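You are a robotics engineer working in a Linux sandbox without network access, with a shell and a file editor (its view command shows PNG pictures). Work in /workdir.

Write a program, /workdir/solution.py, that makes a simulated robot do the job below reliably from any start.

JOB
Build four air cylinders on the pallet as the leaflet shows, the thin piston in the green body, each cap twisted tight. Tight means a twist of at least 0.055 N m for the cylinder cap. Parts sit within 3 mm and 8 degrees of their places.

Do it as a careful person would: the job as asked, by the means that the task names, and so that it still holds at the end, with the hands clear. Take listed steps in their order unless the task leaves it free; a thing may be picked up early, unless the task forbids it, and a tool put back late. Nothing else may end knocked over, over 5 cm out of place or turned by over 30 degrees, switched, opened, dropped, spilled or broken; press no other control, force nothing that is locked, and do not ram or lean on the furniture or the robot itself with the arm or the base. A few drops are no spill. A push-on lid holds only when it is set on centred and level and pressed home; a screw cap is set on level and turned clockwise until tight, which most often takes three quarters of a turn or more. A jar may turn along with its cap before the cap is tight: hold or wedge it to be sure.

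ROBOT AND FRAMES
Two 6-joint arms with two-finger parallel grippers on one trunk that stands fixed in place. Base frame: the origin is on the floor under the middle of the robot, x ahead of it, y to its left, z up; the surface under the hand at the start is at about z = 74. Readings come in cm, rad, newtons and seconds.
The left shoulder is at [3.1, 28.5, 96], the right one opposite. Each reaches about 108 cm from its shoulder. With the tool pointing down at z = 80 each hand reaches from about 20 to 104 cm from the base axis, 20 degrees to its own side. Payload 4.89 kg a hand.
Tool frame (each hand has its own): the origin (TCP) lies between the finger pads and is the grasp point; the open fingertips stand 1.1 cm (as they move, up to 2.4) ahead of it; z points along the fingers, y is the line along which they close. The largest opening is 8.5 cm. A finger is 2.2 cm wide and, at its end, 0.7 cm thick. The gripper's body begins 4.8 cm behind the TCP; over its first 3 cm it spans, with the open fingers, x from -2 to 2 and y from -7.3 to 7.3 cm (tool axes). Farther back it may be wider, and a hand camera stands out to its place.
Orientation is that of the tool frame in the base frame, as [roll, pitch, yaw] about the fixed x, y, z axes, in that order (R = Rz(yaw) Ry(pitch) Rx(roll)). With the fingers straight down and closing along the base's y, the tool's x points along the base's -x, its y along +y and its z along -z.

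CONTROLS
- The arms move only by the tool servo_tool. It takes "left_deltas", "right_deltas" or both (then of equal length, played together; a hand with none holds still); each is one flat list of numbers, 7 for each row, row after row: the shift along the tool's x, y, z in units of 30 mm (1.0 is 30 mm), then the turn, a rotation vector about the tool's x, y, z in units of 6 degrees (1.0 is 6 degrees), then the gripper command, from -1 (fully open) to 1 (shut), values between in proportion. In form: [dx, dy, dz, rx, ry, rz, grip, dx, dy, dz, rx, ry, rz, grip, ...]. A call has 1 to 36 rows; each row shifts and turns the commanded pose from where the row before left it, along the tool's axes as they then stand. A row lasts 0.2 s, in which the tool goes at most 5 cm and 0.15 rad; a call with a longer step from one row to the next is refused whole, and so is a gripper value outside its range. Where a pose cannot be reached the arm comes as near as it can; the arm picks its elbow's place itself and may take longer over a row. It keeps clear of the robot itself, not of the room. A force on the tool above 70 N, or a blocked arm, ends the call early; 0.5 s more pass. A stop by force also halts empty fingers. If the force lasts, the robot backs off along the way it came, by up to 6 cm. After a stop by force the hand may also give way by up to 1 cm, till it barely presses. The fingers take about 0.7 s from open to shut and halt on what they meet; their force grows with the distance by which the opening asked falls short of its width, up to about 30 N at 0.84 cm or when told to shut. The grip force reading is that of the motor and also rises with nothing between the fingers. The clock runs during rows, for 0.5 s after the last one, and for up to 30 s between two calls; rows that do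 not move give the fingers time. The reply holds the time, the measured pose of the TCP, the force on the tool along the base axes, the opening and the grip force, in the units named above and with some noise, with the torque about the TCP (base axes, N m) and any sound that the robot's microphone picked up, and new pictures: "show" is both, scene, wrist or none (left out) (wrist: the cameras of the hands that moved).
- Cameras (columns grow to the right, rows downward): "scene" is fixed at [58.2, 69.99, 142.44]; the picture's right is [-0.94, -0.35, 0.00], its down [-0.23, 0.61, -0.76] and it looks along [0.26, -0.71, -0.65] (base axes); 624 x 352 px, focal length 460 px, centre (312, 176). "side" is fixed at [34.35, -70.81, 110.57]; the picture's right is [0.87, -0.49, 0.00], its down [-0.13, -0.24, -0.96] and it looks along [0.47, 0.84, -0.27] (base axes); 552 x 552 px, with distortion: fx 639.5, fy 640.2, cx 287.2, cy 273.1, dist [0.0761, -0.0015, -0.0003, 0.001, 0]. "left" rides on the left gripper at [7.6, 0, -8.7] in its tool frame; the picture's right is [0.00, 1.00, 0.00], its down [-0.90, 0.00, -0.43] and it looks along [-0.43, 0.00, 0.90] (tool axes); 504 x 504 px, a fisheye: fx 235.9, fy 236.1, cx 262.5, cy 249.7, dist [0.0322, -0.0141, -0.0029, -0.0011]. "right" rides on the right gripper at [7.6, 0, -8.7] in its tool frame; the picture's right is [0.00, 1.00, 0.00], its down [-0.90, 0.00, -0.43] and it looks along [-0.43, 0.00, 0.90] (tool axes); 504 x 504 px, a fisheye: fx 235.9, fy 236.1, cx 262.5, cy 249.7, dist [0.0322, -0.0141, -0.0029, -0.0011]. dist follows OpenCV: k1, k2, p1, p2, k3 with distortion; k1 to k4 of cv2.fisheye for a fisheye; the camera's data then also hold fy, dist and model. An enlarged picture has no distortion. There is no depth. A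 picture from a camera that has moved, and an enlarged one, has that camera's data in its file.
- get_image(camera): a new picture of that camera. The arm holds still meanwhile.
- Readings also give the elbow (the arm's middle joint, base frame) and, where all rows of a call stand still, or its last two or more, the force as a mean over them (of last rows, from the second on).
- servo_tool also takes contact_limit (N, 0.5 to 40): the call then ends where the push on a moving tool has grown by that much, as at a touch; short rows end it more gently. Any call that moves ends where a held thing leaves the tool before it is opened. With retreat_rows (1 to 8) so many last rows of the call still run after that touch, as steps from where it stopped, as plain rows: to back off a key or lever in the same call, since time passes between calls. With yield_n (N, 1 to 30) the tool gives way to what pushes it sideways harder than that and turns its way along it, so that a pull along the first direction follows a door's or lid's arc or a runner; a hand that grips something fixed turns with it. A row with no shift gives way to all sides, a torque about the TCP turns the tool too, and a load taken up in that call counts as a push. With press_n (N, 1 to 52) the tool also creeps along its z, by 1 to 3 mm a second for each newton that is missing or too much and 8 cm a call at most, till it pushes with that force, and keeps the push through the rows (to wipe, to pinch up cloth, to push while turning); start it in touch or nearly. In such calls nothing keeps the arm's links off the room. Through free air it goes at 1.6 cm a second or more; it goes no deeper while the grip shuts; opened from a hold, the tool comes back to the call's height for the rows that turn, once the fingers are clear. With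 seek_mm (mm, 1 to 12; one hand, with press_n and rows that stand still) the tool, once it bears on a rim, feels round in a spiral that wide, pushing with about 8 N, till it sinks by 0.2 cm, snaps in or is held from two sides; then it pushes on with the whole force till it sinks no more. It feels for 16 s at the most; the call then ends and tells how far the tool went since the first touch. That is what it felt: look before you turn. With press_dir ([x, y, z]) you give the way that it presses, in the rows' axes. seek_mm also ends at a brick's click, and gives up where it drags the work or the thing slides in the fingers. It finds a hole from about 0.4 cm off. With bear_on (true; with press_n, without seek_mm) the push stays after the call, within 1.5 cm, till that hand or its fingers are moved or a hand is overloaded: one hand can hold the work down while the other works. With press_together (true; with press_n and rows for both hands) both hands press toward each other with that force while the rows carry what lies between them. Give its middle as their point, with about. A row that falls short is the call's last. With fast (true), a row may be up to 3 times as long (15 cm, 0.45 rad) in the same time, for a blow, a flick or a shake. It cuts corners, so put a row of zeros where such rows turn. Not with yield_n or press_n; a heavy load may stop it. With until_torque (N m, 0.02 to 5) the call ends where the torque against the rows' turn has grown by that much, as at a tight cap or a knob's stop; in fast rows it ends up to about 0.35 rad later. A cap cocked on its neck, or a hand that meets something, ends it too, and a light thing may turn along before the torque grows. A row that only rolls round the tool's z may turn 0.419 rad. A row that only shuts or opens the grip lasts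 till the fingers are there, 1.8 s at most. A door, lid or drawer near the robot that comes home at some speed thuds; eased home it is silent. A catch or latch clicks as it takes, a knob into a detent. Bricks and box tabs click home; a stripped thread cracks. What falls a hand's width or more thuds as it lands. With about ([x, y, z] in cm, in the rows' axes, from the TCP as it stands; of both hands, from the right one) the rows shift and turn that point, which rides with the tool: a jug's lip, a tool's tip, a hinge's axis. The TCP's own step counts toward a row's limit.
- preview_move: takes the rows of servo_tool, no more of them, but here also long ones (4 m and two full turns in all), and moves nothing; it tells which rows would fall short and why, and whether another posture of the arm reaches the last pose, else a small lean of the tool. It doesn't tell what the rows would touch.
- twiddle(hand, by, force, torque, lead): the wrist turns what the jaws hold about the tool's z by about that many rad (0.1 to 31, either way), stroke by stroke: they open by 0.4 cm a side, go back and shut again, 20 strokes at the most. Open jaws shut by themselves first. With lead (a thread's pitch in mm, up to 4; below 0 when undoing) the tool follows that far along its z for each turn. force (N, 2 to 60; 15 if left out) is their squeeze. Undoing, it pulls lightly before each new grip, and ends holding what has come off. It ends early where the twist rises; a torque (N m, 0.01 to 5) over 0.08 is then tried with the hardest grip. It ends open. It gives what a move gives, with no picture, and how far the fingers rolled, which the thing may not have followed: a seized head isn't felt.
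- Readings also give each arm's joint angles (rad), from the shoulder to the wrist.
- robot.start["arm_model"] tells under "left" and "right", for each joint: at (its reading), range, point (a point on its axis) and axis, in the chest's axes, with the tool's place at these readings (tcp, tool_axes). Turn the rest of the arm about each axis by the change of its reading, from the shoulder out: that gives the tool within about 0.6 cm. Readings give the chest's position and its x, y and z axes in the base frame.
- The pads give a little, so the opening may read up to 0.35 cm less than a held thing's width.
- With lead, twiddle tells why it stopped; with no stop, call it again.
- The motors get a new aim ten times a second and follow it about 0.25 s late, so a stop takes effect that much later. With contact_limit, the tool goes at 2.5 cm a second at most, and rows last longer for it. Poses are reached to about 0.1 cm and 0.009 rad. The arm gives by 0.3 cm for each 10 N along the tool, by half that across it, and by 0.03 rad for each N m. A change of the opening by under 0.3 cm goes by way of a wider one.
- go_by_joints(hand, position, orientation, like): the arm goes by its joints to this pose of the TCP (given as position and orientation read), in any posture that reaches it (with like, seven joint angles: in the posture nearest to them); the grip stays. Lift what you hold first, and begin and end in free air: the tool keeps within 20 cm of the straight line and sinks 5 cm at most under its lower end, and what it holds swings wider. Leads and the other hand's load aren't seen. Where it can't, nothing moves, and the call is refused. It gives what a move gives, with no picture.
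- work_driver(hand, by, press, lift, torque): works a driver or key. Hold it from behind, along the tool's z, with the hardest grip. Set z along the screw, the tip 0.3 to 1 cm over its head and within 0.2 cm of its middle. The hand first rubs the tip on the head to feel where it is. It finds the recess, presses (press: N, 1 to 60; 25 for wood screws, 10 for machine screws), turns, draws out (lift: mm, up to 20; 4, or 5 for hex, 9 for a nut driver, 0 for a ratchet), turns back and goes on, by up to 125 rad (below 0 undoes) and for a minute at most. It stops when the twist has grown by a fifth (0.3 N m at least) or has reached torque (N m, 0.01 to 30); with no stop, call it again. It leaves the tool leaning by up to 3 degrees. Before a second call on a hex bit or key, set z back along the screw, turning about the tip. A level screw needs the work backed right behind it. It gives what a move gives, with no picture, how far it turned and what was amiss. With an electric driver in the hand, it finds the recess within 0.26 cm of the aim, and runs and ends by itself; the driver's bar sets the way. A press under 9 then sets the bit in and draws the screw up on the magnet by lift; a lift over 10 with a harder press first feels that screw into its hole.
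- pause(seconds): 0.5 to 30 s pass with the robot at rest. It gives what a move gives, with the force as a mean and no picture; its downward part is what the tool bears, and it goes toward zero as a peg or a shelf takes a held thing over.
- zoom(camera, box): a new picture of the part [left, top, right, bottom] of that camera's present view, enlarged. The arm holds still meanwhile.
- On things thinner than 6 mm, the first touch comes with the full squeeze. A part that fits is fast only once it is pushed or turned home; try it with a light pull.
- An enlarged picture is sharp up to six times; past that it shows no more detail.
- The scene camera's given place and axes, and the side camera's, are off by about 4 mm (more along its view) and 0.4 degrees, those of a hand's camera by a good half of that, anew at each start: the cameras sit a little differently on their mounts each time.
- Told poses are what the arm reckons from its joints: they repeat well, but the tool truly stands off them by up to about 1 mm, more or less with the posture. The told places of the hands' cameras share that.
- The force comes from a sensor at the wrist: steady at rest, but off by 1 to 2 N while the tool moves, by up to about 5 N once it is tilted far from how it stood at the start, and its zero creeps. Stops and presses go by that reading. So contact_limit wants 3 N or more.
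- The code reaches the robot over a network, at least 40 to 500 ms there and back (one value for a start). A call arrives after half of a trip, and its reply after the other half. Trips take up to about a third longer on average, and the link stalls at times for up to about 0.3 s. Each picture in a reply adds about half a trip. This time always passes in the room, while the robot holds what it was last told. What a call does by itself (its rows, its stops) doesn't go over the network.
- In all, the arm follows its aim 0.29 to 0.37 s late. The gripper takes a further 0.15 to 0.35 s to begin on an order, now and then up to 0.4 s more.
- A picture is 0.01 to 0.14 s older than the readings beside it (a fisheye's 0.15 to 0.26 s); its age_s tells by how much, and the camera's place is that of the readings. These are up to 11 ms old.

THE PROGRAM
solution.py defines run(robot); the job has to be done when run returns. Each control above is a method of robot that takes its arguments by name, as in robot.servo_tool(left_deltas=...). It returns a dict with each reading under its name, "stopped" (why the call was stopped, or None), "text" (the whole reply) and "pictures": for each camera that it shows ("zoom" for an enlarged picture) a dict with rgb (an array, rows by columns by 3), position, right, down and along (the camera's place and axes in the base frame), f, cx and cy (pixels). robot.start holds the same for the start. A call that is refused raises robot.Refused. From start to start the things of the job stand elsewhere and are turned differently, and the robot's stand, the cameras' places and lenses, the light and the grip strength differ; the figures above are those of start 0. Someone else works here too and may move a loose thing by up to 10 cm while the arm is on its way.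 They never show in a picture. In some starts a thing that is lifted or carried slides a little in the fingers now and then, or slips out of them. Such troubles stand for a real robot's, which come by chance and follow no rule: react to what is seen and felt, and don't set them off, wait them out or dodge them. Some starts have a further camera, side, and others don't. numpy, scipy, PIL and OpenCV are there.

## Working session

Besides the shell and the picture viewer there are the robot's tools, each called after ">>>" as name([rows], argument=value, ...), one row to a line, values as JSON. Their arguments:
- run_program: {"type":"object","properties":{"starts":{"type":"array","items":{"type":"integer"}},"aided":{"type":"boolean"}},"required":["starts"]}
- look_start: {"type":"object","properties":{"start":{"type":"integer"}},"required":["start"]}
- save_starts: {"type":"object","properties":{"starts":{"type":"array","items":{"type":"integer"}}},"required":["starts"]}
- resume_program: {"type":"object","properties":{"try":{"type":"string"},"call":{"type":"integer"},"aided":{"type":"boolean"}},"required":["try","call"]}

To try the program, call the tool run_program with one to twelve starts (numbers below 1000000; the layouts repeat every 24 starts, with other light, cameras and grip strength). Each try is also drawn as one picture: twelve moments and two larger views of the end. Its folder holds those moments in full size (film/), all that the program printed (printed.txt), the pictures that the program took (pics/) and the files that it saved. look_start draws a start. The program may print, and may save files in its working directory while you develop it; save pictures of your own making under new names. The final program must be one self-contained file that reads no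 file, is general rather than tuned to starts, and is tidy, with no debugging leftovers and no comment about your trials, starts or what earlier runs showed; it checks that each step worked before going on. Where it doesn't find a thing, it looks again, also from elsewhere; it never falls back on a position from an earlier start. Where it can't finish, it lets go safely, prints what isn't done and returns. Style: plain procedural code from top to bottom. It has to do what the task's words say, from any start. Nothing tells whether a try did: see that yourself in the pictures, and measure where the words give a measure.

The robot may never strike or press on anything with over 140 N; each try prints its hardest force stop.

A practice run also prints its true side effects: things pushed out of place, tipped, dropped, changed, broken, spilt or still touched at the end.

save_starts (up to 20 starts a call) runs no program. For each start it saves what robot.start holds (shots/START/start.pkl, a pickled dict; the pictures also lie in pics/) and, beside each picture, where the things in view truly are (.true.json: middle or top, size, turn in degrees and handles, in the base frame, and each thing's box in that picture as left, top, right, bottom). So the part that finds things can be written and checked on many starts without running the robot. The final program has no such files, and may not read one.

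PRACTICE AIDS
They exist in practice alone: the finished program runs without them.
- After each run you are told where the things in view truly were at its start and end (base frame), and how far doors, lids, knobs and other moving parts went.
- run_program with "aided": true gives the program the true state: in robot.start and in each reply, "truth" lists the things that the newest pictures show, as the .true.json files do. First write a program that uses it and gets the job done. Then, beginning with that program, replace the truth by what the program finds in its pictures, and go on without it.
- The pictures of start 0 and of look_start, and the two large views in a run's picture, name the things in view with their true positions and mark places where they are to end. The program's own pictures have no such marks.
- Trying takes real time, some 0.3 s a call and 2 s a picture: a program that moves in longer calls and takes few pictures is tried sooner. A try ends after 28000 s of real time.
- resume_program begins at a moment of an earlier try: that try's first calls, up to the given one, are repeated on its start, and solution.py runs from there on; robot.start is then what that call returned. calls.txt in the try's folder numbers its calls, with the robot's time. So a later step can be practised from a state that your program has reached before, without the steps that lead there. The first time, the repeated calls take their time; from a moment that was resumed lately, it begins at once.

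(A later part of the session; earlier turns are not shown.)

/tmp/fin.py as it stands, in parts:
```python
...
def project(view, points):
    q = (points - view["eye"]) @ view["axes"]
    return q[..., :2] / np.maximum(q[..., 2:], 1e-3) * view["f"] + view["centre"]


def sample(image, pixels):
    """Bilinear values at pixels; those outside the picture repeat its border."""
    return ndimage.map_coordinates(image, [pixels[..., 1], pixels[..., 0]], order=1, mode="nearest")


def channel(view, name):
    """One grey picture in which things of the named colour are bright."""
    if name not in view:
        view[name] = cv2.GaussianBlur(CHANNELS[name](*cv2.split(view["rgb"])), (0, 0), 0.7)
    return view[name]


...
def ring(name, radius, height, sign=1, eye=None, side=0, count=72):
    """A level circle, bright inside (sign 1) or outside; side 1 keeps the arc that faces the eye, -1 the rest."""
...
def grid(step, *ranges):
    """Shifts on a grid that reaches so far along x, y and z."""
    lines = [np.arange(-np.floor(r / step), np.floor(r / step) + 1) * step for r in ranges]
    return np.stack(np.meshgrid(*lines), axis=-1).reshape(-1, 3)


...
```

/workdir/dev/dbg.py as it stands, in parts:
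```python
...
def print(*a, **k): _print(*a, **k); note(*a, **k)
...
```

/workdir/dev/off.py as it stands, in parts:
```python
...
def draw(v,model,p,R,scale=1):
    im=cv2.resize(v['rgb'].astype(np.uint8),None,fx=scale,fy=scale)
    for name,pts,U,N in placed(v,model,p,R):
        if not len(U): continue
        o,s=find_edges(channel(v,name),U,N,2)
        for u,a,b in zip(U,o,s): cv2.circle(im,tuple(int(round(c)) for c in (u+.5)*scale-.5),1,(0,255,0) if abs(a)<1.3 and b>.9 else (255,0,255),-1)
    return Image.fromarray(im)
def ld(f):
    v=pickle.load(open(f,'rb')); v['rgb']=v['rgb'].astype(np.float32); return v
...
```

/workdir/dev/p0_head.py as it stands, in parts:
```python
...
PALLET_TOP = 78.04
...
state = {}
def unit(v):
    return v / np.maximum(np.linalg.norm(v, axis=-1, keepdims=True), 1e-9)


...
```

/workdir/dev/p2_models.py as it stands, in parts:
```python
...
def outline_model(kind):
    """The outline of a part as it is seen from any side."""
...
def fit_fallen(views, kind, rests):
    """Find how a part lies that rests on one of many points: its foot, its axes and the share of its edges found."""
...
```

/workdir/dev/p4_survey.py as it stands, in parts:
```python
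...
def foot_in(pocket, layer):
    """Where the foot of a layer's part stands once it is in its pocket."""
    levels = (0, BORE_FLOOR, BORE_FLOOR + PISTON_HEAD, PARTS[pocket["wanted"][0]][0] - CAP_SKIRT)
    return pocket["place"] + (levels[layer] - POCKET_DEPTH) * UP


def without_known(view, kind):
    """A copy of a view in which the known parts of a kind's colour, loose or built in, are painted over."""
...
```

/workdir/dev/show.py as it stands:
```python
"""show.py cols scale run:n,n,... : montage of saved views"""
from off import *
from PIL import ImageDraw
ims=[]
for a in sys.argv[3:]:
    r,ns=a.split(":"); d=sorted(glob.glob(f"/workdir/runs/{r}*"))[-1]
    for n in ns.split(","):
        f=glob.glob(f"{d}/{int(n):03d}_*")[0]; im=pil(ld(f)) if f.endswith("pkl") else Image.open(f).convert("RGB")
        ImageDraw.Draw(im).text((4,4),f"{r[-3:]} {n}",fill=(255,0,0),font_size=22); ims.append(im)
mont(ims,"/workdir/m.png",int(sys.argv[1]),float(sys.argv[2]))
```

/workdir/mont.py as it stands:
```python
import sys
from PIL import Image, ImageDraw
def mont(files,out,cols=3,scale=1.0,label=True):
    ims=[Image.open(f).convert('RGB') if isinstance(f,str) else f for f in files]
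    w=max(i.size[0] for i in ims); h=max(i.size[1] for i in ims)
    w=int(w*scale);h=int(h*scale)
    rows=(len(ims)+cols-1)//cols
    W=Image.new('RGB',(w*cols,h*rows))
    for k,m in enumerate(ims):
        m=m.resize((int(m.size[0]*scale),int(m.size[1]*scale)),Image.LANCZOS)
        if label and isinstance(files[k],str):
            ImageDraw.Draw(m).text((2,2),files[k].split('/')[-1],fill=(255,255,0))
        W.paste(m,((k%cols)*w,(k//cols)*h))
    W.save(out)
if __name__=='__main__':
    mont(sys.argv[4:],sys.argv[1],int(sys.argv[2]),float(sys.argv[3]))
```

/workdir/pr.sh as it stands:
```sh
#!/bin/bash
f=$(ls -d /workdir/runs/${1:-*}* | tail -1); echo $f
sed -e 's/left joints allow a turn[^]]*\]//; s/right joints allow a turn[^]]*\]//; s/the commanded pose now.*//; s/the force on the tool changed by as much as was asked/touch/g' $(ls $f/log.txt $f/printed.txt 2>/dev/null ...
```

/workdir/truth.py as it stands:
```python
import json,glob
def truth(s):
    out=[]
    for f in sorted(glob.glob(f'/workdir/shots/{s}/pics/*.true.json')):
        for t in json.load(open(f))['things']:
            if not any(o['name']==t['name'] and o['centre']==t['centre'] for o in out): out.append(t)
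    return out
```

>>> run_program(starts=[144,145,147,148,150,152,154,155])

```text
start 144: the program ran to its end; ended at 1010 s after 496 calls; force stops 0; side effects: none; picture: runs/033_start144/film.png
truly, at the start (base frame, cm): assembly pallet middle [86.1, 4.3, 76.0], turned -3.0 degrees; wide-bore cylinder body middle [79.8, 21.0, 75.2], turned -180.0 degrees; wide piston middle [76.0, -0.9, 75.0], turned 28.0 degrees; coil spring middle [75.0, -6.7, 74.7], turned -164.0 degrees; narrow-bore cylinder body middle [70.8, 21.3, 75.1], turned -1.0 degrees; thin piston middle [99.0, 27.4, 75.0], turned 6.0 degrees; coil spring middle [90.8, 18.0, 74.7], turned -93.0 degrees; wide-bore cylinder body middle [69.5, 8.5, 75.2], turned 21.0 degrees; wide piston middle [72.8, 31.3, 75.0], turned 113.0 degrees; coil spring middle [75.3, 13.1, 74.7], turned 69.0 degrees; wide-bore cylinder body middle [88.8, 27.5, 75.2], turned -82.0 degrees; wide piston middle [68.6, 26.4, 75.0], turned -11.0 degrees; coil spring middle [71.4, -6.0, 74.7], turned 150.0 degrees; cylinder cap middle [83.8, -10.0, 74.4], turned 140.0 degrees; cylinder cap middle [77.1, -21.1, 74.4], turned -144.0 degrees; cylinder cap middle [69.0, -12.8, 74.4], turned 57.0 degrees
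truly, at the end (base frame, cm): assembly pallet middle [86.3, 4.2, 76.0], turned -3.0 degrees; wide-bore cylinder body middle [82.6, -1.3, 78.7], turned 150.0 degrees; wide piston middle [89.3, -1.7, 78.8], turned 9.0 degrees; coil spring middle [89.3, -1.7, 78.9], turned 161.0 degrees; narrow-bore cylinder body middle [83.3, 10.1, 78.6], turned -10.0 degrees; thin piston middle [83.3, 10.1, 78.8], turned 25.0 degrees; wide-bore cylinder body middle [89.2, -1.7, 78.7], turned -45.0 degrees; wide piston middle [89.8, 9.7, 78.8], turned 40.0 degrees; coil spring middle [89.8, 9.6, 78.9], turned 36.0 degrees; wide-bore cylinder body middle [89.8, 9.8, 78.7], turned -113.0 degrees; wide piston middle [82.5, -1.4, 78.8], turned -31.0 degrees; coil spring middle [82.5, -1.4, 78.9], turned 113.0 degrees; cylinder cap middle [83.3, 10.1, 79.7], turned 70.0 degrees; cylinder cap middle [82.6, -1.3, 80.0], turned 133.0 degrees; cylinder cap middle [89.8, 9.8, 80.0], turned 0.0 degrees; cylinder cap middle [89.2, -1.7, 80.0], turned -104.0 degrees
Trouble: DROP silver body.
Trouble: the spring is not where it was.
Trouble: DROP cap.
Cylinder 1 (orange body): done.
Cylinder 2 (silver body): done.
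Cylinder 3 (green body): done.
Cylinder 4 (orange body): done.

start 145: the program ran to its end; ended at 1551 s after 707 calls; force stops 0; side effects: none; picture: runs/033_start145/film.png
truly, at the start (base frame, cm): assembly pallet middle [85.7, 10.6, 76.0], turned -3.0 degrees; wide-bore cylinder body middle [75.2, 32.5, 75.2], turned -64.0 degrees; wide piston middle [85.9, 31.2, 75.0], turned -42.0 degrees; coil spring middle [67.6, 13.2, 74.7], turned 140.0 degrees; narrow-bore cylinder body middle [93.5, 33.9, 75.1], turned 77.0 degrees; thin piston middle [63.6, 14.1, 75.0], turned -126.0 degrees; coil spring middle [91.7, -10.4, 74.7], turned 96.0 degrees; wide-bore cylinder body middle [81.6, 24.6, 75.2], turned 54.0 degrees; wide piston middle [65.1, 3.0, 75.0], turned 25.0 degrees; coil spring middle [68.5, 25.6, 74.7], turned 67.0 degrees; wide-bore cylinder body middle [67.1, 35.1, 75.2], turned -53.0 degrees; wide piston middle [73.3, 5.9, 75.0], turned 46.0 degrees; coil spring middle [83.5, -11.1, 74.7], turned 8.0 degrees; cylinder cap middle [73.6, 25.6, 74.4], turned 82.0 degrees; cylinder cap middle [70.2, -7.0, 74.4], turned -175.0 degrees; cylinder cap middle [88.2, -17.9, 74.4], turned -131.0 degrees
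truly, at the end (base frame, cm): assembly pallet middle [85.7, 10.6, 76.0], turned -3.0 degrees; wide-bore cylinder body middle [82.2, 5.1, 78.7], turned -96.0 degrees; wide piston middle [89.2, 16.2, 78.8], turned -66.0 degrees; coil spring middle [89.3, 16.1, 78.9], turned 24.0 degrees; narrow-bore cylinder body middle [82.8, 16.5, 78.6], turned 65.0 degrees; thin piston middle [82.8, 16.5, 78.8], turned 81.0 degrees; coil spring middle [82.2, 5.1, 78.9], turned 68.0 degrees; wide-bore cylinder body middle [88.7, 4.7, 78.7], turned 50.0 degrees; wide piston middle [88.6, 4.7, 78.8], turned 25.0 degrees; coil spring middle [82.8, 16.4, 78.9], turned 34.0 degrees; wide-bore cylinder body middle [89.3, 16.1, 78.7], turned -83.0 degrees; wide piston middle [82.2, 5.1, 78.8], turned 2.0 degrees; coil spring middle [88.7, 4.6, 78.9], turned -23.0 degrees; cylinder cap middle [82.8, 16.5, 79.7], turned 44.0 degrees; cylinder cap middle [89.3, 16.1, 80.0], turned 129.0 degrees; cylinder cap middle [88.7, 4.7, 80.0], turned -150.0 degrees
Trouble: DROP silver body.
Trouble: DROP thin piston.
Trouble: DROP wide piston.
Trouble: DROP spring.
Trouble: DROP spring.
Trouble: DROP cap.
Trouble: DROP cap.
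Cylinder 1 (orange body): done.
Cylinder 2 (silver body): done.
Cylinder 3 (green body): done.
Cylinder 4 (orange body): done.

start 147: the program ran to its end; ended at 5532 s after 2039 calls; force stops 0; side effects: ac spring1 on the floor; picture: runs/033_start147/film.png
truly, at the start (base frame, cm): assembly pallet middle [84.3, 6.5, 76.0], turned -1.0 degrees; wide-bore cylinder body middle [71.6, 31.1, 75.2], turned 124.0 degrees; wide piston middle [65.0, -3.7, 75.0], turned -58.0 degrees; coil spring middle [64.8, 15.2, 74.7], turned 28.0 degrees; narrow-bore cylinder body middle [67.2, 4.5, 75.1], turned -99.0 degrees; thin piston middle [73.7, 37.9, 75.0], turned -68.0 degrees; coil spring middle [72.2, 13.4, 74.7], turned 131.0 degrees; wide-bore cylinder body middle [78.4, 22.4, 75.2], turned 85.0 degrees; wide piston middle [73.6, 5.7, 75.0], turned -121.0 degrees; coil spring middle [71.0, 25.7, 74.7], turned 83.0 degrees; wide-bore cylinder body middle [95.6, 31.3, 75.2], turned 115.0 degrees; wide piston middle [67.9, 10.9, 75.0], turned -97.0 degrees; coil spring middle [70.6, -2.5, 74.7], turned 38.0 degrees; cylinder cap middle [88.9, -20.5, 74.4], turned 2.0 degrees; cylinder cap middle [86.7, -14.1, 74.4], turned 18.0 degrees; cylinder cap middle [76.7, -19.3, 74.4], turned -4.0 degrees
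truly, at the end (base frame, cm): assembly pallet middle [84.3, 6.5, 76.0], turned -1.0 degrees; wide-bore cylinder body middle [87.7, 12.2, 78.7], turned 118.0 degrees; wide piston middle [87.6, 0.6, 78.8], turned -67.0 degrees; coil spring middle [87.7, 12.1, 78.9], turned 1.0 degrees; narrow-bore cylinder body middle [81.1, 12.3, 78.6], turned -129.0 degrees; thin piston middle [81.1, 12.3, 78.8], turned -166.0 degrees; coil spring middle [-4.7, -23.1, 0.7], turned -118.0 degrees; wide-bore cylinder body middle [87.6, 0.7, 78.7], turned 84.0 degrees; wide piston middle [80.8, 0.7, 78.8], turned -143.0 degrees; coil spring middle [81.1, 12.3, 78.9], turned 51.0 degrees; wide-bore cylinder body middle [80.9, 0.8, 78.7], turned 158.0 degrees; wide piston middle [87.7, 12.2, 78.8], turned -138.0 degrees; coil spring middle [80.9, 0.7, 78.9], turned 3.0 degrees; cylinder cap middle [88.9, -20.5, 74.4], turned 2.0 degrees; cylinder cap middle [87.7, 12.2, 80.0], turned 39.0 degrees; cylinder cap middle [80.9, 0.8, 80.0], turned 24.0 degrees
Trouble: DROP orange body.
Trouble: DROP orange body.
Trouble: the orange body is not where it was.
Trouble: no orange body was found.
Trouble: DROP orange body.
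Trouble: DROP spring.
Trouble: the spring is not where it was.
Trouble: no spring was found.
Trouble: no spring was found.
Trouble: no spring was found.
Trouble: no spring was found.
Trouble: no spring was found.
Trouble: no spring was found.
Trouble: no spring was found.
Trouble: no spring was found.
Trouble: DROP cap.
Trouble: DROP cap.
Trouble: DROP cap.
Cylinder 1 (orange body): done.
Cylinder 2 (silver body): not done: spring, cap, tightening.
Cylinder 3 (green body): done.
Cylinder 4 (orange body): done.

start 148: the program ran to its end; ended at 2041 s after 945 calls; force stops 0; side effects: none; picture: runs/033_start148/film.png
truly, at the start (base frame, cm): assembly pallet middle [88.4, 10.4, 76.0], turned -172.0 degrees; wide-bore cylinder body middle [74.3, 21.2, 75.2], turned 97.0 degrees; wide piston middle [76.0, 29.9, 75.0], turned 168.0 degrees; coil spring middle [85.5, -20.7, 74.7], turned 40.0 degrees; narrow-bore cylinder body middle [81.0, 32.4, 75.1], turned 88.0 degrees; thin piston middle [67.8, 3.5, 75.0], turned 21.0 degrees; coil spring middle [88.4, -4.8, 74.7], turned -102.0 degrees; wide-bore cylinder body middle [70.7, 27.9, 75.2], turned -86.0 degrees; wide piston middle [67.2, 20.8, 75.0], turned 107.0 degrees; coil spring middle [94.6, -16.5, 74.7], turned -75.0 degrees; wide-bore cylinder body middle [89.0, 29.1, 75.2], turned -9.0 degrees; wide piston middle [72.3, 5.6, 75.0], turned -89.0 degrees; coil spring middle [78.8, -13.4, 74.7], turned 68.0 degrees; cylinder cap middle [69.5, -25.1, 74.4], turned -177.0 degrees; cylinder cap middle [91.7, -26.7, 74.4], turned -57.0 degrees; cylinder cap middle [81.6, -7.9, 74.4], turned 118.0 degrees
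truly, at the end (base frame, cm): assembly pallet middle [88.4, 10.2, 76.0], turned -173.0 degrees; wide-bore cylinder body middle [85.8, 4.1, 78.7], turned 66.0 degrees; wide piston middle [90.9, 16.4, 78.8], turned 147.0 degrees; coil spring middle [85.8, 4.1, 78.9], turned -45.0 degrees; narrow-bore cylinder body middle [92.4, 4.9, 78.6], turned -48.0 degrees; thin piston middle [92.4, 4.9, 78.8], turned -22.0 degrees; coil spring middle [90.9, 16.4, 78.9], turned -108.0 degrees; wide-bore cylinder body middle [84.5, 15.5, 78.7], turned -88.0 degrees; wide piston middle [84.6, 15.6, 78.8], turned 108.0 degrees; coil spring middle [92.3, 5.0, 78.9], turned -78.0 degrees; wide-bore cylinder body middle [90.9, 16.3, 78.7], turned -59.0 degrees; wide piston middle [85.7, 4.1, 78.8], turned -118.0 degrees; coil spring middle [84.5, 15.5, 78.9], turned 67.0 degrees; cylinder cap middle [92.4, 4.9, 79.7], turned 37.0 degrees; cylinder cap middle [85.8, 4.1, 80.0], turned -39.0 degrees; cylinder cap middle [90.9, 16.3, 80.0], turned 157.0 degrees
Trouble: the orange body is not where it was.
Trouble: DROP green body.
Trouble: DROP wide piston.
Trouble: DROP wide piston.
Trouble: DROP spring.
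Trouble: DROP cap.
Trouble: DROP cap.
Trouble: DROP cap.
Trouble: the cap is not seen in its place.
Trouble: the cap did not come tight.
Trouble: the cap is not seen in its place.
Trouble: the cap is not seen in its place.
Trouble: the cap is not seen in its place.
Trouble: the cap is not seen in its place.
Trouble: the cap is not seen in its place.
Trouble: the cap is not seen in its place.
Trouble: DROP cap.
Trouble: DROP cap.
Cylinder 1 (orange body): done.
Cylinder 2 (silver body): not done: tightening.
Cylinder 3 (green body): done.
Cylinder 4 (orange body): done.

start 150: the program ran to its end; ended at 846 s after 477 calls; force stops 0; side effects: none; picture: runs/033_start150/film.png
truly, at the start (base frame, cm): assembly pallet middle [84.3, 17.1, 76.0], turned -4.0 degrees; wide-bore cylinder body middle [67.8, 16.4, 75.2], turned -62.0 degrees; wide piston middle [70.7, 29.0, 75.0], turned 85.0 degrees; coil spring middle [67.0, 8.4, 74.7], turned 40.0 degrees; narrow-bore cylinder body middle [84.5, 43.0, 75.1], turned 98.0 degrees; thin piston middle [86.2, 29.0, 75.0], turned -109.0 degrees; coil spring middle [90.9, -11.7, 74.7], turned -78.0 degrees; wide-bore cylinder body middle [76.7, 35.7, 75.2], turned 77.0 degrees; wide piston middle [102.0, 34.4, 75.0], turned -71.0 degrees; coil spring middle [74.1, 10.8, 74.7], turned -65.0 degrees; wide-bore cylinder body middle [72.9, 45.1, 75.2], turned 25.0 degrees; wide piston middle [71.7, -3.0, 75.0], turned 163.0 degrees; coil spring middle [73.8, 21.9, 74.7], turned 93.0 degrees; cylinder cap middle [72.6, 2.7, 74.4], turned 93.0 degrees; cylinder cap middle [77.4, -4.8, 74.4], turned 130.0 degrees; cylinder cap middle [83.2, 3.5, 74.4], turned -37.0 degrees
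truly, at the end (base frame, cm): assembly pallet middle [84.4, 17.1, 76.0], turned -4.0 degrees; wide-bore cylinder body middle [80.6, 11.5, 78.7], turned -93.0 degrees; wide piston middle [80.6, 11.6, 78.8], turned 46.0 degrees; coil spring middle [80.7, 11.6, 78.9], turned -67.0 degrees; narrow-bore cylinder body middle [81.4, 23.0, 78.6], turned 67.0 degrees; thin piston middle [81.3, 23.0, 78.8], turned 149.0 degrees; coil spring middle [87.2, 11.1, 78.9], turned -39.0 degrees; wide-bore cylinder body middle [87.2, 11.1, 78.7], turned 46.0 degrees; wide piston middle [87.9, 22.5, 78.8], turned -27.0 degrees; coil spring middle [88.0, 22.6, 78.9], turned -93.0 degrees; wide-bore cylinder body middle [88.0, 22.6, 78.7], turned 14.0 degrees; wide piston middle [87.2, 11.1, 78.8], turned -174.0 degrees; coil spring middle [81.3, 23.0, 78.9], turned 67.0 degrees; cylinder cap middle [88.0, 22.6, 80.0], turned 36.0 degrees; cylinder cap middle [80.6, 11.5, 80.0], turned 73.0 degrees; cylinder cap middle [81.4, 23.0, 79.7], turned -153.0 degrees
Trouble: DROP wide piston.
Trouble: DROP spring.
Cylinder 1 (orange body): done.
Cylinder 2 (silver body): done.
Cylinder 3 (green body): done.
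Cylinder 4 (orange body): done.

start 152: the program ran to its end; ended at 1769 s after 796 calls; force stops 0; side effects: none; picture: runs/033_start152/film.png
truly, at the start (base frame, cm): assembly pallet middle [83.5, -2.0, 76.0], turned 0.0 degrees; wide-bore cylinder body middle [80.6, 20.7, 75.2], turned 15.0 degrees; wide piston middle [77.2, 14.2, 75.0], turned 100.0 degrees; coil spring middle [75.0, 10.3, 74.7], turned -23.0 degrees; narrow-bore cylinder body middle [73.3, 25.8, 75.1], turned 116.0 degrees; thin piston middle [64.8, 14.6, 75.0], turned 143.0 degrees; coil spring middle [68.2, 6.7, 74.7], turned 73.0 degrees; wide-bore cylinder body middle [94.0, 23.4, 75.2], turned 49.0 degrees; wide piston middle [73.8, 1.7, 75.0], turned 132.0 degrees; coil spring middle [68.8, -31.0, 74.7], turned -170.0 degrees; wide-bore cylinder body middle [89.9, 15.4, 75.2], turned 19.0 degrees; wide piston middle [64.7, 0.8, 75.0], turned -102.0 degrees; coil spring middle [74.7, -24.4, 74.7], turned -71.0 degrees; cylinder cap middle [69.3, -8.3, 74.4], turned 143.0 degrees; cylinder cap middle [71.8, -16.4, 74.4], turned 29.0 degrees; cylinder cap middle [80.7, -22.9, 74.4], turned 72.0 degrees
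truly, at the end (base frame, cm): assembly pallet middle [84.0, -2.1, 76.0], turned 0.0 degrees; wide-bore cylinder body middle [80.6, -7.9, 78.7], turned -146.0 degrees; wide piston middle [87.2, 3.7, 78.8], turned 50.0 degrees; coil spring middle [80.7, 3.6, 78.9], turned -43.0 degrees; narrow-bore cylinder body middle [80.7, 3.6, 78.6], turned 45.0 degrees; thin piston middle [80.7, 3.6, 78.8], turned 113.0 degrees; coil spring middle [87.1, 3.7, 78.9], turned 38.0 degrees; wide-bore cylinder body middle [87.2, -7.9, 78.7], turned -129.0 degrees; wide piston middle [80.6, -7.9, 78.8], turned 110.0 degrees; coil spring middle [87.3, -7.9, 78.9], turned -132.0 degrees; wide-bore cylinder body middle [87.3, 3.6, 78.7], turned -30.0 degrees; wide piston middle [87.3, -8.0, 78.8], turned -139.0 degrees; coil spring middle [80.7, -8.0, 78.9], turned -108.0 degrees; cylinder cap middle [80.7, 3.6, 79.7], turned 86.0 degrees; cylinder cap middle [80.6, -7.9, 80.0], turned -27.0 degrees; cylinder cap middle [87.2, -7.9, 80.0], turned 88.0 degrees
Trouble: DROP orange body.
Trouble: DROP orange body.
Trouble: DROP silver body.
Trouble: the left hand has no clear way.
Trouble: DROP spring.
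Trouble: the right hand did not arrive (stopped in row 13 (right hand): the held thing left the tool; the commanded pose is now the measured one).
Trouble: DROP spring.
Trouble: DROP cap.
Cylinder 1 (orange body): done.
Cylinder 2 (silver body): done.
Cylinder 3 (green body): done.
Cylinder 4 (orange body): done.

start 154: the program ran to its end; ended at 3267 s after 1247 calls; force stops 0; side effects: none; picture: runs/033_start154/film.png
truly, at the start (base frame, cm): assembly pallet middle [91.4, 9.0, 76.0], turned 179.0 degrees; wide-bore cylinder body middle [75.5, 2.6, 75.2], turned 130.0 degrees; wide piston middle [75.4, -3.6, 75.0], turned 167.0 degrees; coil spring middle [80.3, 18.8, 74.7], turned -126.0 degrees; narrow-bore cylinder body middle [90.3, 26.3, 75.1], turned -17.0 degrees; thin piston middle [73.1, 12.9, 75.0], turned 173.0 degrees; coil spring middle [103.4, -22.5, 74.7], turned 56.0 degrees; wide-bore cylinder body middle [79.2, 30.5, 75.2], turned 8.0 degrees; wide piston middle [95.1, 32.3, 75.0], turned 166.0 degrees; coil spring middle [85.3, 20.5, 74.7], turned 13.0 degrees; wide-bore cylinder body middle [103.7, 29.6, 75.2], turned 55.0 degrees; wide piston middle [88.7, -6.0, 75.0], turned -39.0 degrees; coil spring middle [75.9, -22.2, 74.7], turned -137.0 degrees; cylinder cap middle [79.1, -16.0, 74.4], turned 46.0 degrees; cylinder cap middle [69.5, -12.0, 74.4], turned 19.0 degrees; cylinder cap middle [86.5, -12.3, 74.4], turned -35.0 degrees
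truly, at the end (base frame, cm): assembly pallet middle [91.5, 9.0, 76.0], turned 178.0 degrees; wide-bore cylinder body middle [87.9, 3.4, 78.7], turned -25.0 degrees; wide piston middle [94.8, 14.6, 78.8], turned -177.0 degrees; coil spring middle [95.0, 14.6, 78.9], turned -155.0 degrees; narrow-bore cylinder body middle [84.2, 37.2, 75.5], turned 22.0 degrees; thin piston middle [73.1, 12.9, 75.0], turned 173.0 degrees; coil spring middle [103.4, -22.5, 74.7], turned 56.0 degrees; wide-bore cylinder body middle [88.3, 14.8, 78.7], turned -58.0 degrees; wide piston middle [88.3, 14.8, 78.8], turned 76.0 degrees; coil spring middle [88.3, 14.8, 78.9], turned -20.0 degrees; wide-bore cylinder body middle [94.9, 14.7, 78.7], turned 50.0 degrees; wide piston middle [88.0, 3.3, 78.8], turned -52.0 degrees; coil spring middle [87.9, 3.5, 78.9], turned 175.0 degrees; cylinder cap middle [87.9, 3.4, 80.0], turned 11.0 degrees; cylinder cap middle [88.3, 14.8, 80.0], turned -39.0 degrees; cylinder cap middle [94.9, 14.7, 80.0], turned -12.0 degrees
Trouble: DROP orange body.
Trouble: DROP green body.
Trouble: no green body was found.
Trouble: no green body was found.
Trouble: no green body was found.
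Trouble: no green body was found.
Trouble: no green body was found.
Trouble: no green body was found.
Trouble: no green body was found.
Trouble: DROP wide piston.
Trouble: DROP wide piston.
Trouble: the spring is not where it was.
Trouble: the right hand did not arrive (stopped in row 10 (right hand): the held thing left the tool; the commanded pose is now the measured one).
Trouble: DROP cap.
Trouble: DROP cap.
Cylinder 1 (orange body): done.
Cylinder 2 (silver body): done.
Cylinder 3 (green body): not done: green body, thin piston, spring, cap, tightening.
Cylinder 4 (orange body): done.

start 155: the program ran to its end; ended at 1673 s after 725 calls; force stops 0; side effects: none; picture: runs/033_start155/film.png
truly, at the start (base frame, cm): assembly pallet middle [90.7, 4.2, 76.0], turned -2.0 degrees; wide-bore cylinder body middle [87.0, 17.9, 75.2], turned -68.0 degrees; wide piston middle [80.3, 11.0, 75.0], turned -88.0 degrees; coil spring middle [80.1, -13.7, 74.7], turned -55.0 degrees; narrow-bore cylinder body middle [94.8, 30.0, 75.1], turned 45.0 degrees; thin piston middle [76.9, -6.2, 75.0], turned 60.0 degrees; coil spring middle [90.1, -28.9, 74.7], turned 15.0 degrees; wide-bore cylinder body middle [74.4, 18.6, 75.2], turned -36.0 degrees; wide piston middle [81.2, -2.3, 75.0], turned -160.0 degrees; coil spring middle [72.3, 5.2, 74.7], turned 32.0 degrees; wide-bore cylinder body middle [76.9, 28.5, 75.2], turned -56.0 degrees; wide piston middle [93.9, 19.3, 75.0], turned 10.0 degrees; coil spring middle [78.0, -24.1, 74.7], turned -166.0 degrees; cylinder cap middle [71.3, -11.2, 74.4], turned -72.0 degrees; cylinder cap middle [87.2, -23.0, 74.4], turned 14.0 degrees; cylinder cap middle [87.2, -9.4, 74.4], turned 154.0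 degrees
truly, at the end (base frame, cm): assembly pallet middle [91.0, 4.2, 76.0], turned -2.0 degrees; wide-bore cylinder body middle [87.4, -1.4, 78.7], turned -50.0 degrees; wide piston middle [87.4, -1.5, 78.8], turned -102.0 degrees; coil spring middle [94.5, 9.7, 78.9], turned -86.0 degrees; narrow-bore cylinder body middle [87.9, 10.0, 78.6], turned -1.0 degrees; thin piston middle [87.9, 10.0, 78.8], turned 41.0 degrees; coil spring middle [94.1, -1.8, 78.9], turned 38.0 degrees; wide-bore cylinder body middle [94.1, -1.7, 78.7], turned -142.0 degrees; wide piston middle [94.0, -1.7, 78.8], turned -147.0 degrees; coil spring middle [88.0, 10.0, 78.9], turned 2.0 degrees; wide-bore cylinder body middle [94.5, 9.8, 78.7], turned -86.0 degrees; wide piston middle [94.5, 9.8, 78.8], turned -34.0 degrees; coil spring middle [87.4, -1.4, 78.9], turned 114.0 degrees; cylinder cap middle [87.4, -1.4, 80.0], turned -71.0 degrees; cylinder cap middle [94.1, -1.7, 80.0], turned -37.0 degrees; cylinder cap middle [94.5, 9.8, 80.0], turned 33.0 degrees
Trouble: DROP green body.
Trouble: DROP silver body.
Trouble: DROP wide piston.
Trouble: DROP spring.
Trouble: DROP cap.
Trouble: DROP cap.
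Trouble: DROP cap.
Trouble: the cap did not come tight.
Cylinder 1 (orange body): done.
Cylinder 2 (silver body): done.
Cylinder 3 (green body): done.
Cylinder 4 (orange body): done.
```

```bash
cd /workdir; cat > rec.sh <<'EOF'
#!/bin/bash
f=$(ls -d /workdir/runs/$1* | tail -1)
grep -E "EXAMINE|RIGHT|Trouble|^  touch|set down|glide failed" $f/log.txt | sed -e 's/  ribs [0-9.]*//; s/np.int64//g; s/array//; s/  */ /g; s/\[ /[/g; s/ \]/]/g; s/ t [0-9.]*$//; s/#[0-9]* #[0-9]* #/#/; s/EXAMINE/EX/; s/Trouble: the hand touched something on its way to the/TOUCH/; s/Trouble: the fingers missed the/MISSED/' | cut -c1-${2:-130}
EOF
./rec.sh 033_start147 100 | head -32; echo; ./rec.sh 033_start154 100 | head -12
```

```text
Trouble: DROP orange body.
#28 EX orange body [82.8 21.5 74.] [82.75 21.4 75.2] [-0.02 -0. 1.] 0.86
Trouble: DROP orange body.
#43 EX orange body [81. 18.5 74.] [80.81 20.24 77.71] [0.02 -0.02 1.] 0.52
#46 EX orange body [82.9 21.5 74.] [80.84 20.25 77.69] [-0.01 0.02 1.] 0.53
#60 EX orange body [81. 18.5 74.] [80.84 20.24 77.69] [0. -0.01 1.] 0.52
#63 EX orange body [82.9 21.5 74.] [80.83 20.24 77.7] [-0.01 0. -1.] 0.53
Trouble: the orange body is not where it was.
#78 EX orange body [81.4 20.9 74.] [80.84 20.25 77.7] [0. 0.01 1.] 0.88
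#92 EX orange body [81.4 20.9 74.] [80.82 20.26 77.64] [0.01 -0.01 1.] 0.88
Trouble: no orange body was found.
#112 EX orange body [82.8 21.5 74.] [82.75 21.38 75.17] [-0. -0. 1.] 0.65
Trouble: DROP orange body.
Trouble: DROP spring.
#175 EX spring [81.1 2.4 78.] [80.08 -0.3 76.56] [-0.37 -0. 0.93] 0.28
#178 EX spring [81.8 -0.6 78.] [80.37 0.1 81.08] [-0.15 -0.37 0.92] 0.31
#181 EX spring [79.5 -0.5 78.] [80.96 0.66 79.27] [-0.63 -0.32 0.7] 0.33
#184 EX spring [87.5 10.6 78.] [88.14 10.75 78.59] [-0.01 0.93 0.37] 0.26
#187 EX spring [86. 13.4 78.] [87.77 11.71 74.87] [-0.04 0.7 0.71] 0.26
#202 EX spring [79.9 3. 78.] [80.78 1.68 80.93] [-0.66 0.26 0.71] 0.32
#205 EX spring [80. -1.2 78.] [80.71 0.99 79.7] [-0.67 -0.01 0.74] 0.33
#208 EX spring [86.1 13.9 78.] [87.4 11.6 74.86] [0.63 -0.38 0.67] 0.29
#211 EX spring [87.5 10.8 78.] [86.98 12.81 75.52] [0.6 0.37 0.71] 0.21
Trouble: the spring is not where it was.
#226 EX spring [73.2 5.6 74.] [73.06 5.78 74.8] [0.01 -0. 1.] 0.69
#229 EX spring [81.6 2.2 78.] [79.96 0.69 81.27] [-0.34 0.62 0.7] 0.28
#232 EX spring [81.4 -0.8 78.] [82.07 1. 76.74] [-0.23 -0.32 0.92] 0.25
#235 EX spring [87.4 10.8 78.] [88.18 10.74 78.57] [-0.02 0.93 0.38] 0.28
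#238 EX spring [86.1 13.4 78.] [87.8 12.11 75.03] [0. -0.93 0.37] 0.27
#252 EX spring [73.2 5.6 74.] [73.03 5.86 74.67] [0.01 -0.01 1.] 0.62
#255 EX spring [79.9 3. 78.] [80.71 1.79 81.14] [-0.78 0.48 0.41] 0.33
#258 EX spring [79.8 -1.1 78.] [79.94 1.27 81.13] [-0.68 0.03 0.73] 0.31

Trouble: DROP orange body.
#33 EX orange body [83.1 3. 74.] [83.04 3.03 76.2] [-0.65 0.01 0.76] 0.97
RIGHT orange body [83. 3. 76.2] room 1.2 left [-1. -0.] width 4.00 5.20 (([75.428, 6.041, 74.]), (-1
 set down [75.476 6.1 73.994] 4.0
#36 EX orange body [75.5 6.1 74.] [75.45 6.06 75.26] [-0. 0. 1.] 0.94
Trouble: DROP green body.
#56 EX green body [84.1 37.4 74.] [84.21 37.25 75.59] [-0.11 -0.05 0.99] 0.44
#70 EX green body [84.2 37.2 74.] [84.21 37.23 75.59] [-0.08 -0.06 1.] 0.37
Trouble: no green body was found.
#84 EX green body [84.1 37.4 74.] [84.22 37.23 75.61] [-0.1 -0.05 0.99] 0.47
#98 EX green body [84.2 37.2 74.] [84.22 37.25 75.57] [-0.07 -0.03 1.] 0.38
Trouble: no green body was found.
```

```bash
cd /workdir; n=$(grep -n "DROP cap" runs/033_start148/log.txt | sed -n 3p | cut -d: -f1); ./pr.sh 033_start148 170 | sed -n "$((n-1)),$((n+52))p" | grep -v -E "^overview|^parts|^pallet" | sed 's/  */ /g'
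```

```text
#180 see cap [88.277 9.779 78.152] 0.76
 gap 3.99 4.0 33.9
Trouble: DROP cap.
#181 t 1246.6 [90.82 16.29 86.1 ]
hover [92.2 4.8 79.7] 1.5 -10 left 10
#190 seated [-0.514 0.292 0.013] [ 0.1 -0.2] 0.19
hover [90.8 16.2 79.9] 1.5 0 left 0
#191 seated [-0.082 0.027 0.444] [0.8 0.5] 0.76
#192 #193 #194 ribs 0.014EXAMINE cap [91.5 16.2 78. ] [90.78 16.25 80.38] [ 0.05 -0.02 1. ] 0.84
ADD cap [90.8 16.3] -> [90.8 16.2] room 1.5 left tilt 0.0 yaws 0 10 via None t 1302.5
#195 see cap [90.786 16.262 79.954] 0.75
#196 see cap [90.791 16.255 79.95 ] 0.75
 gap 3.93 4.0 32.0
#197 held [-0.022 -0.017 -0.035] [0.3 0.6] 0.68 gap 3.93 mouth [ 0.097 0.091 -0.002] 0.90
#198 held [0.003 0.002 0.004] [0.2 0.8] 0.69 gap 3.93 mouth [-0.025 0.03 0.001] 0.87
 miss [-0.01 -0.024 -0.015]
 sunk [ 0.01 -0.014 -0.275] [0.6 0.7 1.4]
 bear 6 0 [90.9 16.35 82.28] [ 0. 0.8 5.3 -0.02] 3.93
 bear 6 25 [90.9 16.35 82.26] [-0.2 1.2 5.2 0. ] 3.93
#199 seated [0.033 0.02 0.094] [ 0.1 -0.1] 0.76
hover [90.9 16.4 80.4] 1.5 30 left 0
#200 seated [ 0.01 -0.037 0.054] [0.1 0.2] 0.72
 zero [ 0.233 0.567 0.2 -0.007] touch [-0.027 -0.015 0.079]
 bear 18 0 [90.93 16.31 82.78] [-2.2 1.3 17.2 -0.001] 2.37
 bear 33 0 [90.9 16.38 82.79] [-4.4 3.1 33.9 0.011] 1.59
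 bear 46 0 [90.93 16.35 82.67] [-5.7 1.9 45.8 -0.029] 2.49
 bear 46 25 [90.93 16.39 82.65] [-1.9 2.5 46. 0.111] 2.49
 bear 46 8.75 [90.95 16.4 82.66] [-1.9 1.9 45.9 0.112] 2.49
 bear 46 8.75 [90.96 16.42 82.66] [-1.7 2.4 46.1 0.082] 2.49
 twists [ 0.006 0.018 -0.023 0.118 0.118 0.089]
#201 seated [-0.091 -0.006 0.07 ] [ 0.1 -0.1] 0.73
hover [84.2 15.4 80.4] 1.5 30 left 0
#202 seated [ 0.098 -0.002 -0.151] [1. 0.3] 0.56
Trouble: the cap is not seen in its place.
#203 t 1376.4 [84.23 15.43 86.33]
hover [84.3 15.5 80.4] 1.5 30 left 0
#212 seated [-0.007 -0.073 -0.134] [1.2 0.3] 0.53
 zero [ 0.433 0.3 0.933 -0.007] touch [-0.006 0.017 0.449]
 bear 18 0 [84.4 15.24 82.63] [ 0.1 -1. 13.5 -0.031] 2.37
 twists [-0.024]
Trouble: the cap did not come tight.
#213 t 1428.6 [84.46 15.24 86.14]
hover [84.3 15.5 80.4] 1.5 30 left 0
#222 seated [ 0.009 -0.027 -0.176] [0.8 0.4] 0.54
Trouble: the cap is not seen in its place.
```

```bash
cd /workdir; grep -n -E "DROP|^#(1[5-7][0-9])" runs/033_start148/log.txt | tail -24 | cut -c1-140 | sed 's/  */ /g'; cd dev; python3 show.py 4 0.7 033_start147:41,42,43,76 033_start154:54,55,56,68 033_start148:202,212,222,199
```

```text
36:Trouble: DROP green body.
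78:Trouble: DROP wide piston.
98:Trouble: DROP wide piston.
174:Trouble: DROP spring.
198:#150 see cap [75.848 11.153 74.059] 0.80
199:#151 see cap [75.873 11.169 74.051] 0.79
201:Trouble: DROP cap.
202:#152 t 1097.9 [88.2 15.41 87.55]
207:#161 seated [ 0.062 0.054 -0.251] [0.7 0.1] 0.75
209:#162 seated [-0.052 -0.033 -0.106] [0.9 0.3] 0.47
211:#163 see cap [81.499 -7.971 74.037] 0.79
212:#164 see cap [81.509 -7.938 74.059] 0.78
214:Trouble: DROP cap.
215:#165 t 1158.2 [90.73 16.3 87.54]
220:#174 seated [-0.686 0.646 0.103] [-0.2 0.2] 0.15
222:#175 seated [ 0.06 0.032 -0.251] [0.4 0.1] 0.78
223:#176 #177 #178 ribs 0.018EXAMINE cap [88.2 9.8 78. ] [88.26 9.76 78.55] [0. 0.01 1. ] 0.74
225:#179 see cap [88.261 9.792 78.136] 0.78
228:Trouble: DROP cap.
323:Trouble: DROP cap.
337:Trouble: DROP cap.
```

View /workdir/m.png

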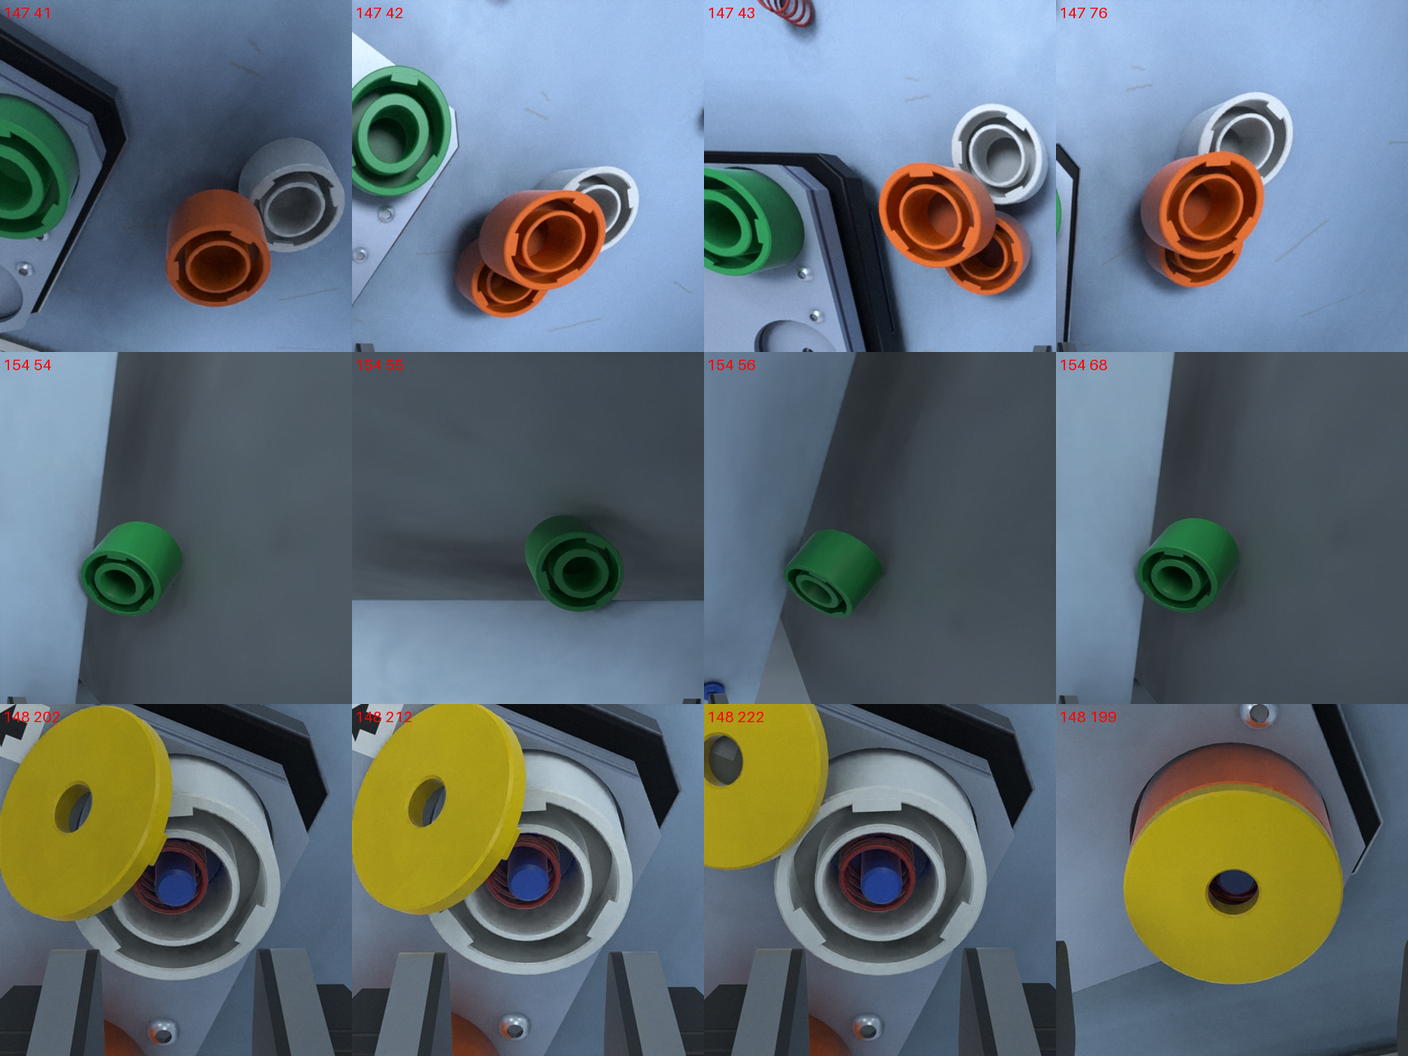

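```bash
cd /workdir/dev; cat > t30.py <<'EOF'
from off import *
import re
# tint on the top of the outermost part in all 'done' views
rows=[]
for d in sorted(glob.glob("/workdir/runs/03[123]_*")):
    log=open(d+"/log.txt").read()
    for n,a,sh in re.findall(r"#(\d+) +seated \[([^\]]*)\] \[[^\]]*\] ([\d.]+)",log):
        f=glob.glob(f"{d}/{int(n):03d}_done.pkl")
        if not f: continue
        v=ld(f[0]); m=v["meta"]; off=np.array(a.split(),float)
        c=unit((np.array([252,252])-v["centre"]).tolist()+[v["f"]])@v["axes"].T if False else v["axes"]@unit(np.array([*(np.array([252,252])-v["centre"]),v["f"]]))
        hit=v["eye"]+c*(79.9-v["eye"][2])/c[2]
        p=min(m["pockets"],key=lambda p:np.linalg.norm(p["place"][:2]-hit[:2]))
        if len(p["contents"])<3: continue
        pts=foot_in(p,3)+off*[1,1,0]+ring("",1.4,0.78)[1]
        U=project(v,pts); t=sample(channel(v,"yellow"),U)/np.maximum(sample(channel(v,"grey"),U),25)
        rows.append((np.percentile(t,20),float(sh),off[2],p["wanted"][0],d[-12:],n))
rows.sort()
print(len(rows))
for r in rows[:32]: print("%.2f sh %.2f z %.2f"%r[:3],*r[3:])
print("shares of tinted:",np.percentile([r[1] for r in rows if r[0]>0.5],[0,1,5,50]), "z",np.percentile([r[2] for r in rows if r[0]>0.5],[0,1,5,50,95,99,100]))
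EOF
python3 t30.py; cat > t31.py <<'EOF'
from off import *
V=[ld(f"/workdir/runs/033_start154/{n:03d}_stray.pkl") for n in (54,55,56)]
m=V[0]["meta"]; state.update(parts=m["parts"],pockets=m["pockets"])
kind,place=V[0]["kind"],V[0]["place"]
rests = np.array([*place[:2], PALLET_TOP - 0.8]) + grid(0.25, 3.25, 3.25, 2) * [1, 1, 1.62]
foot,axes,share=fit_fallen([without_known(v,kind) for v in V],kind,rests); print(foot,axes[:,2],share)
mont([draw(v,outline_model(kind),foot,axes) for v in V],"/workdir/m.png",3,1.0)
EOF
python3 t31.py
```

```text
342
-0.57 sh 0.25 z -0.06 green body 033_start147 700
-0.50 sh 0.22 z 0.01 green body 033_start147 795
-0.48 sh 0.24 z 0.08 green body 033_start147 732
-0.46 sh 0.17 z 0.21 green body 033_start147 764
-0.43 sh 0.15 z 0.10 green body 033_start148 174
-0.40 sh 0.19 z 0.01 green body 033_start148 190
-0.39 sh 0.22 z 0.01 green body 033_start148 310
-0.39 sh 0.19 z 0.03 green body 033_start145 159
-0.39 sh 0.12 z 0.02 green body 033_start148 294
-0.25 sh 0.39 z 0.16 orange body 033_start154 446
-0.20 sh 0.20 z -0.13 silver body 033_start155 185
-0.19 sh 0.21 z -0.10 silver body 033_start155 169
-0.18 sh 0.42 z -0.07 orange body 033_start145 158
-0.17 sh 0.50 z -0.23 orange body 033_start145 189
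-0.17 sh 0.40 z 0.01 orange body 033_start154 490
-0.14 sh 0.56 z -0.15 silver body 033_start148 202
-0.14 sh 0.52 z -0.20 silver body 033_start148 242
-0.14 sh 0.76 z -0.28 orange body 033_start145 160
-0.14 sh 0.54 z -0.18 silver body 033_start148 222
-0.14 sh 0.53 z -0.13 silver body 033_start148 212
-0.14 sh 0.47 z -0.11 silver body 033_start148 162
-0.14 sh 0.56 z -0.21 silver body 033_start148 252
-0.14 sh 0.54 z -0.21 silver body 033_start148 262
-0.14 sh 0.47 z -0.27 orange body 033_start144 108
-0.13 sh 0.57 z -0.20 silver body 033_start148 272
-0.13 sh 0.56 z -0.22 silver body 033_start148 232
-0.12 sh 0.19 z -0.03 silver body 033_start155 146
-0.12 sh 0.74 z -0.32 orange body 033_start147 796
-0.10 sh 0.82 z -0.29 orange body 033_start147 836
-0.10 sh 0.70 z -0.19 orange body 033_start155 147
-0.10 sh 0.82 z -0.32 orange body 033_start147 794
-0.10 sh 0.48 z -0.17 orange body 033_start147 733
shares of tinted: [0.71 0.72 0.73 0.76] z [-0.113 -0.087 -0.049  0.057  0.127  0.207  0.444]
  ribs 0.287[84.327 37.303 74.467] [-0.105 -0.049  0.993] 0.4444444444444444
```

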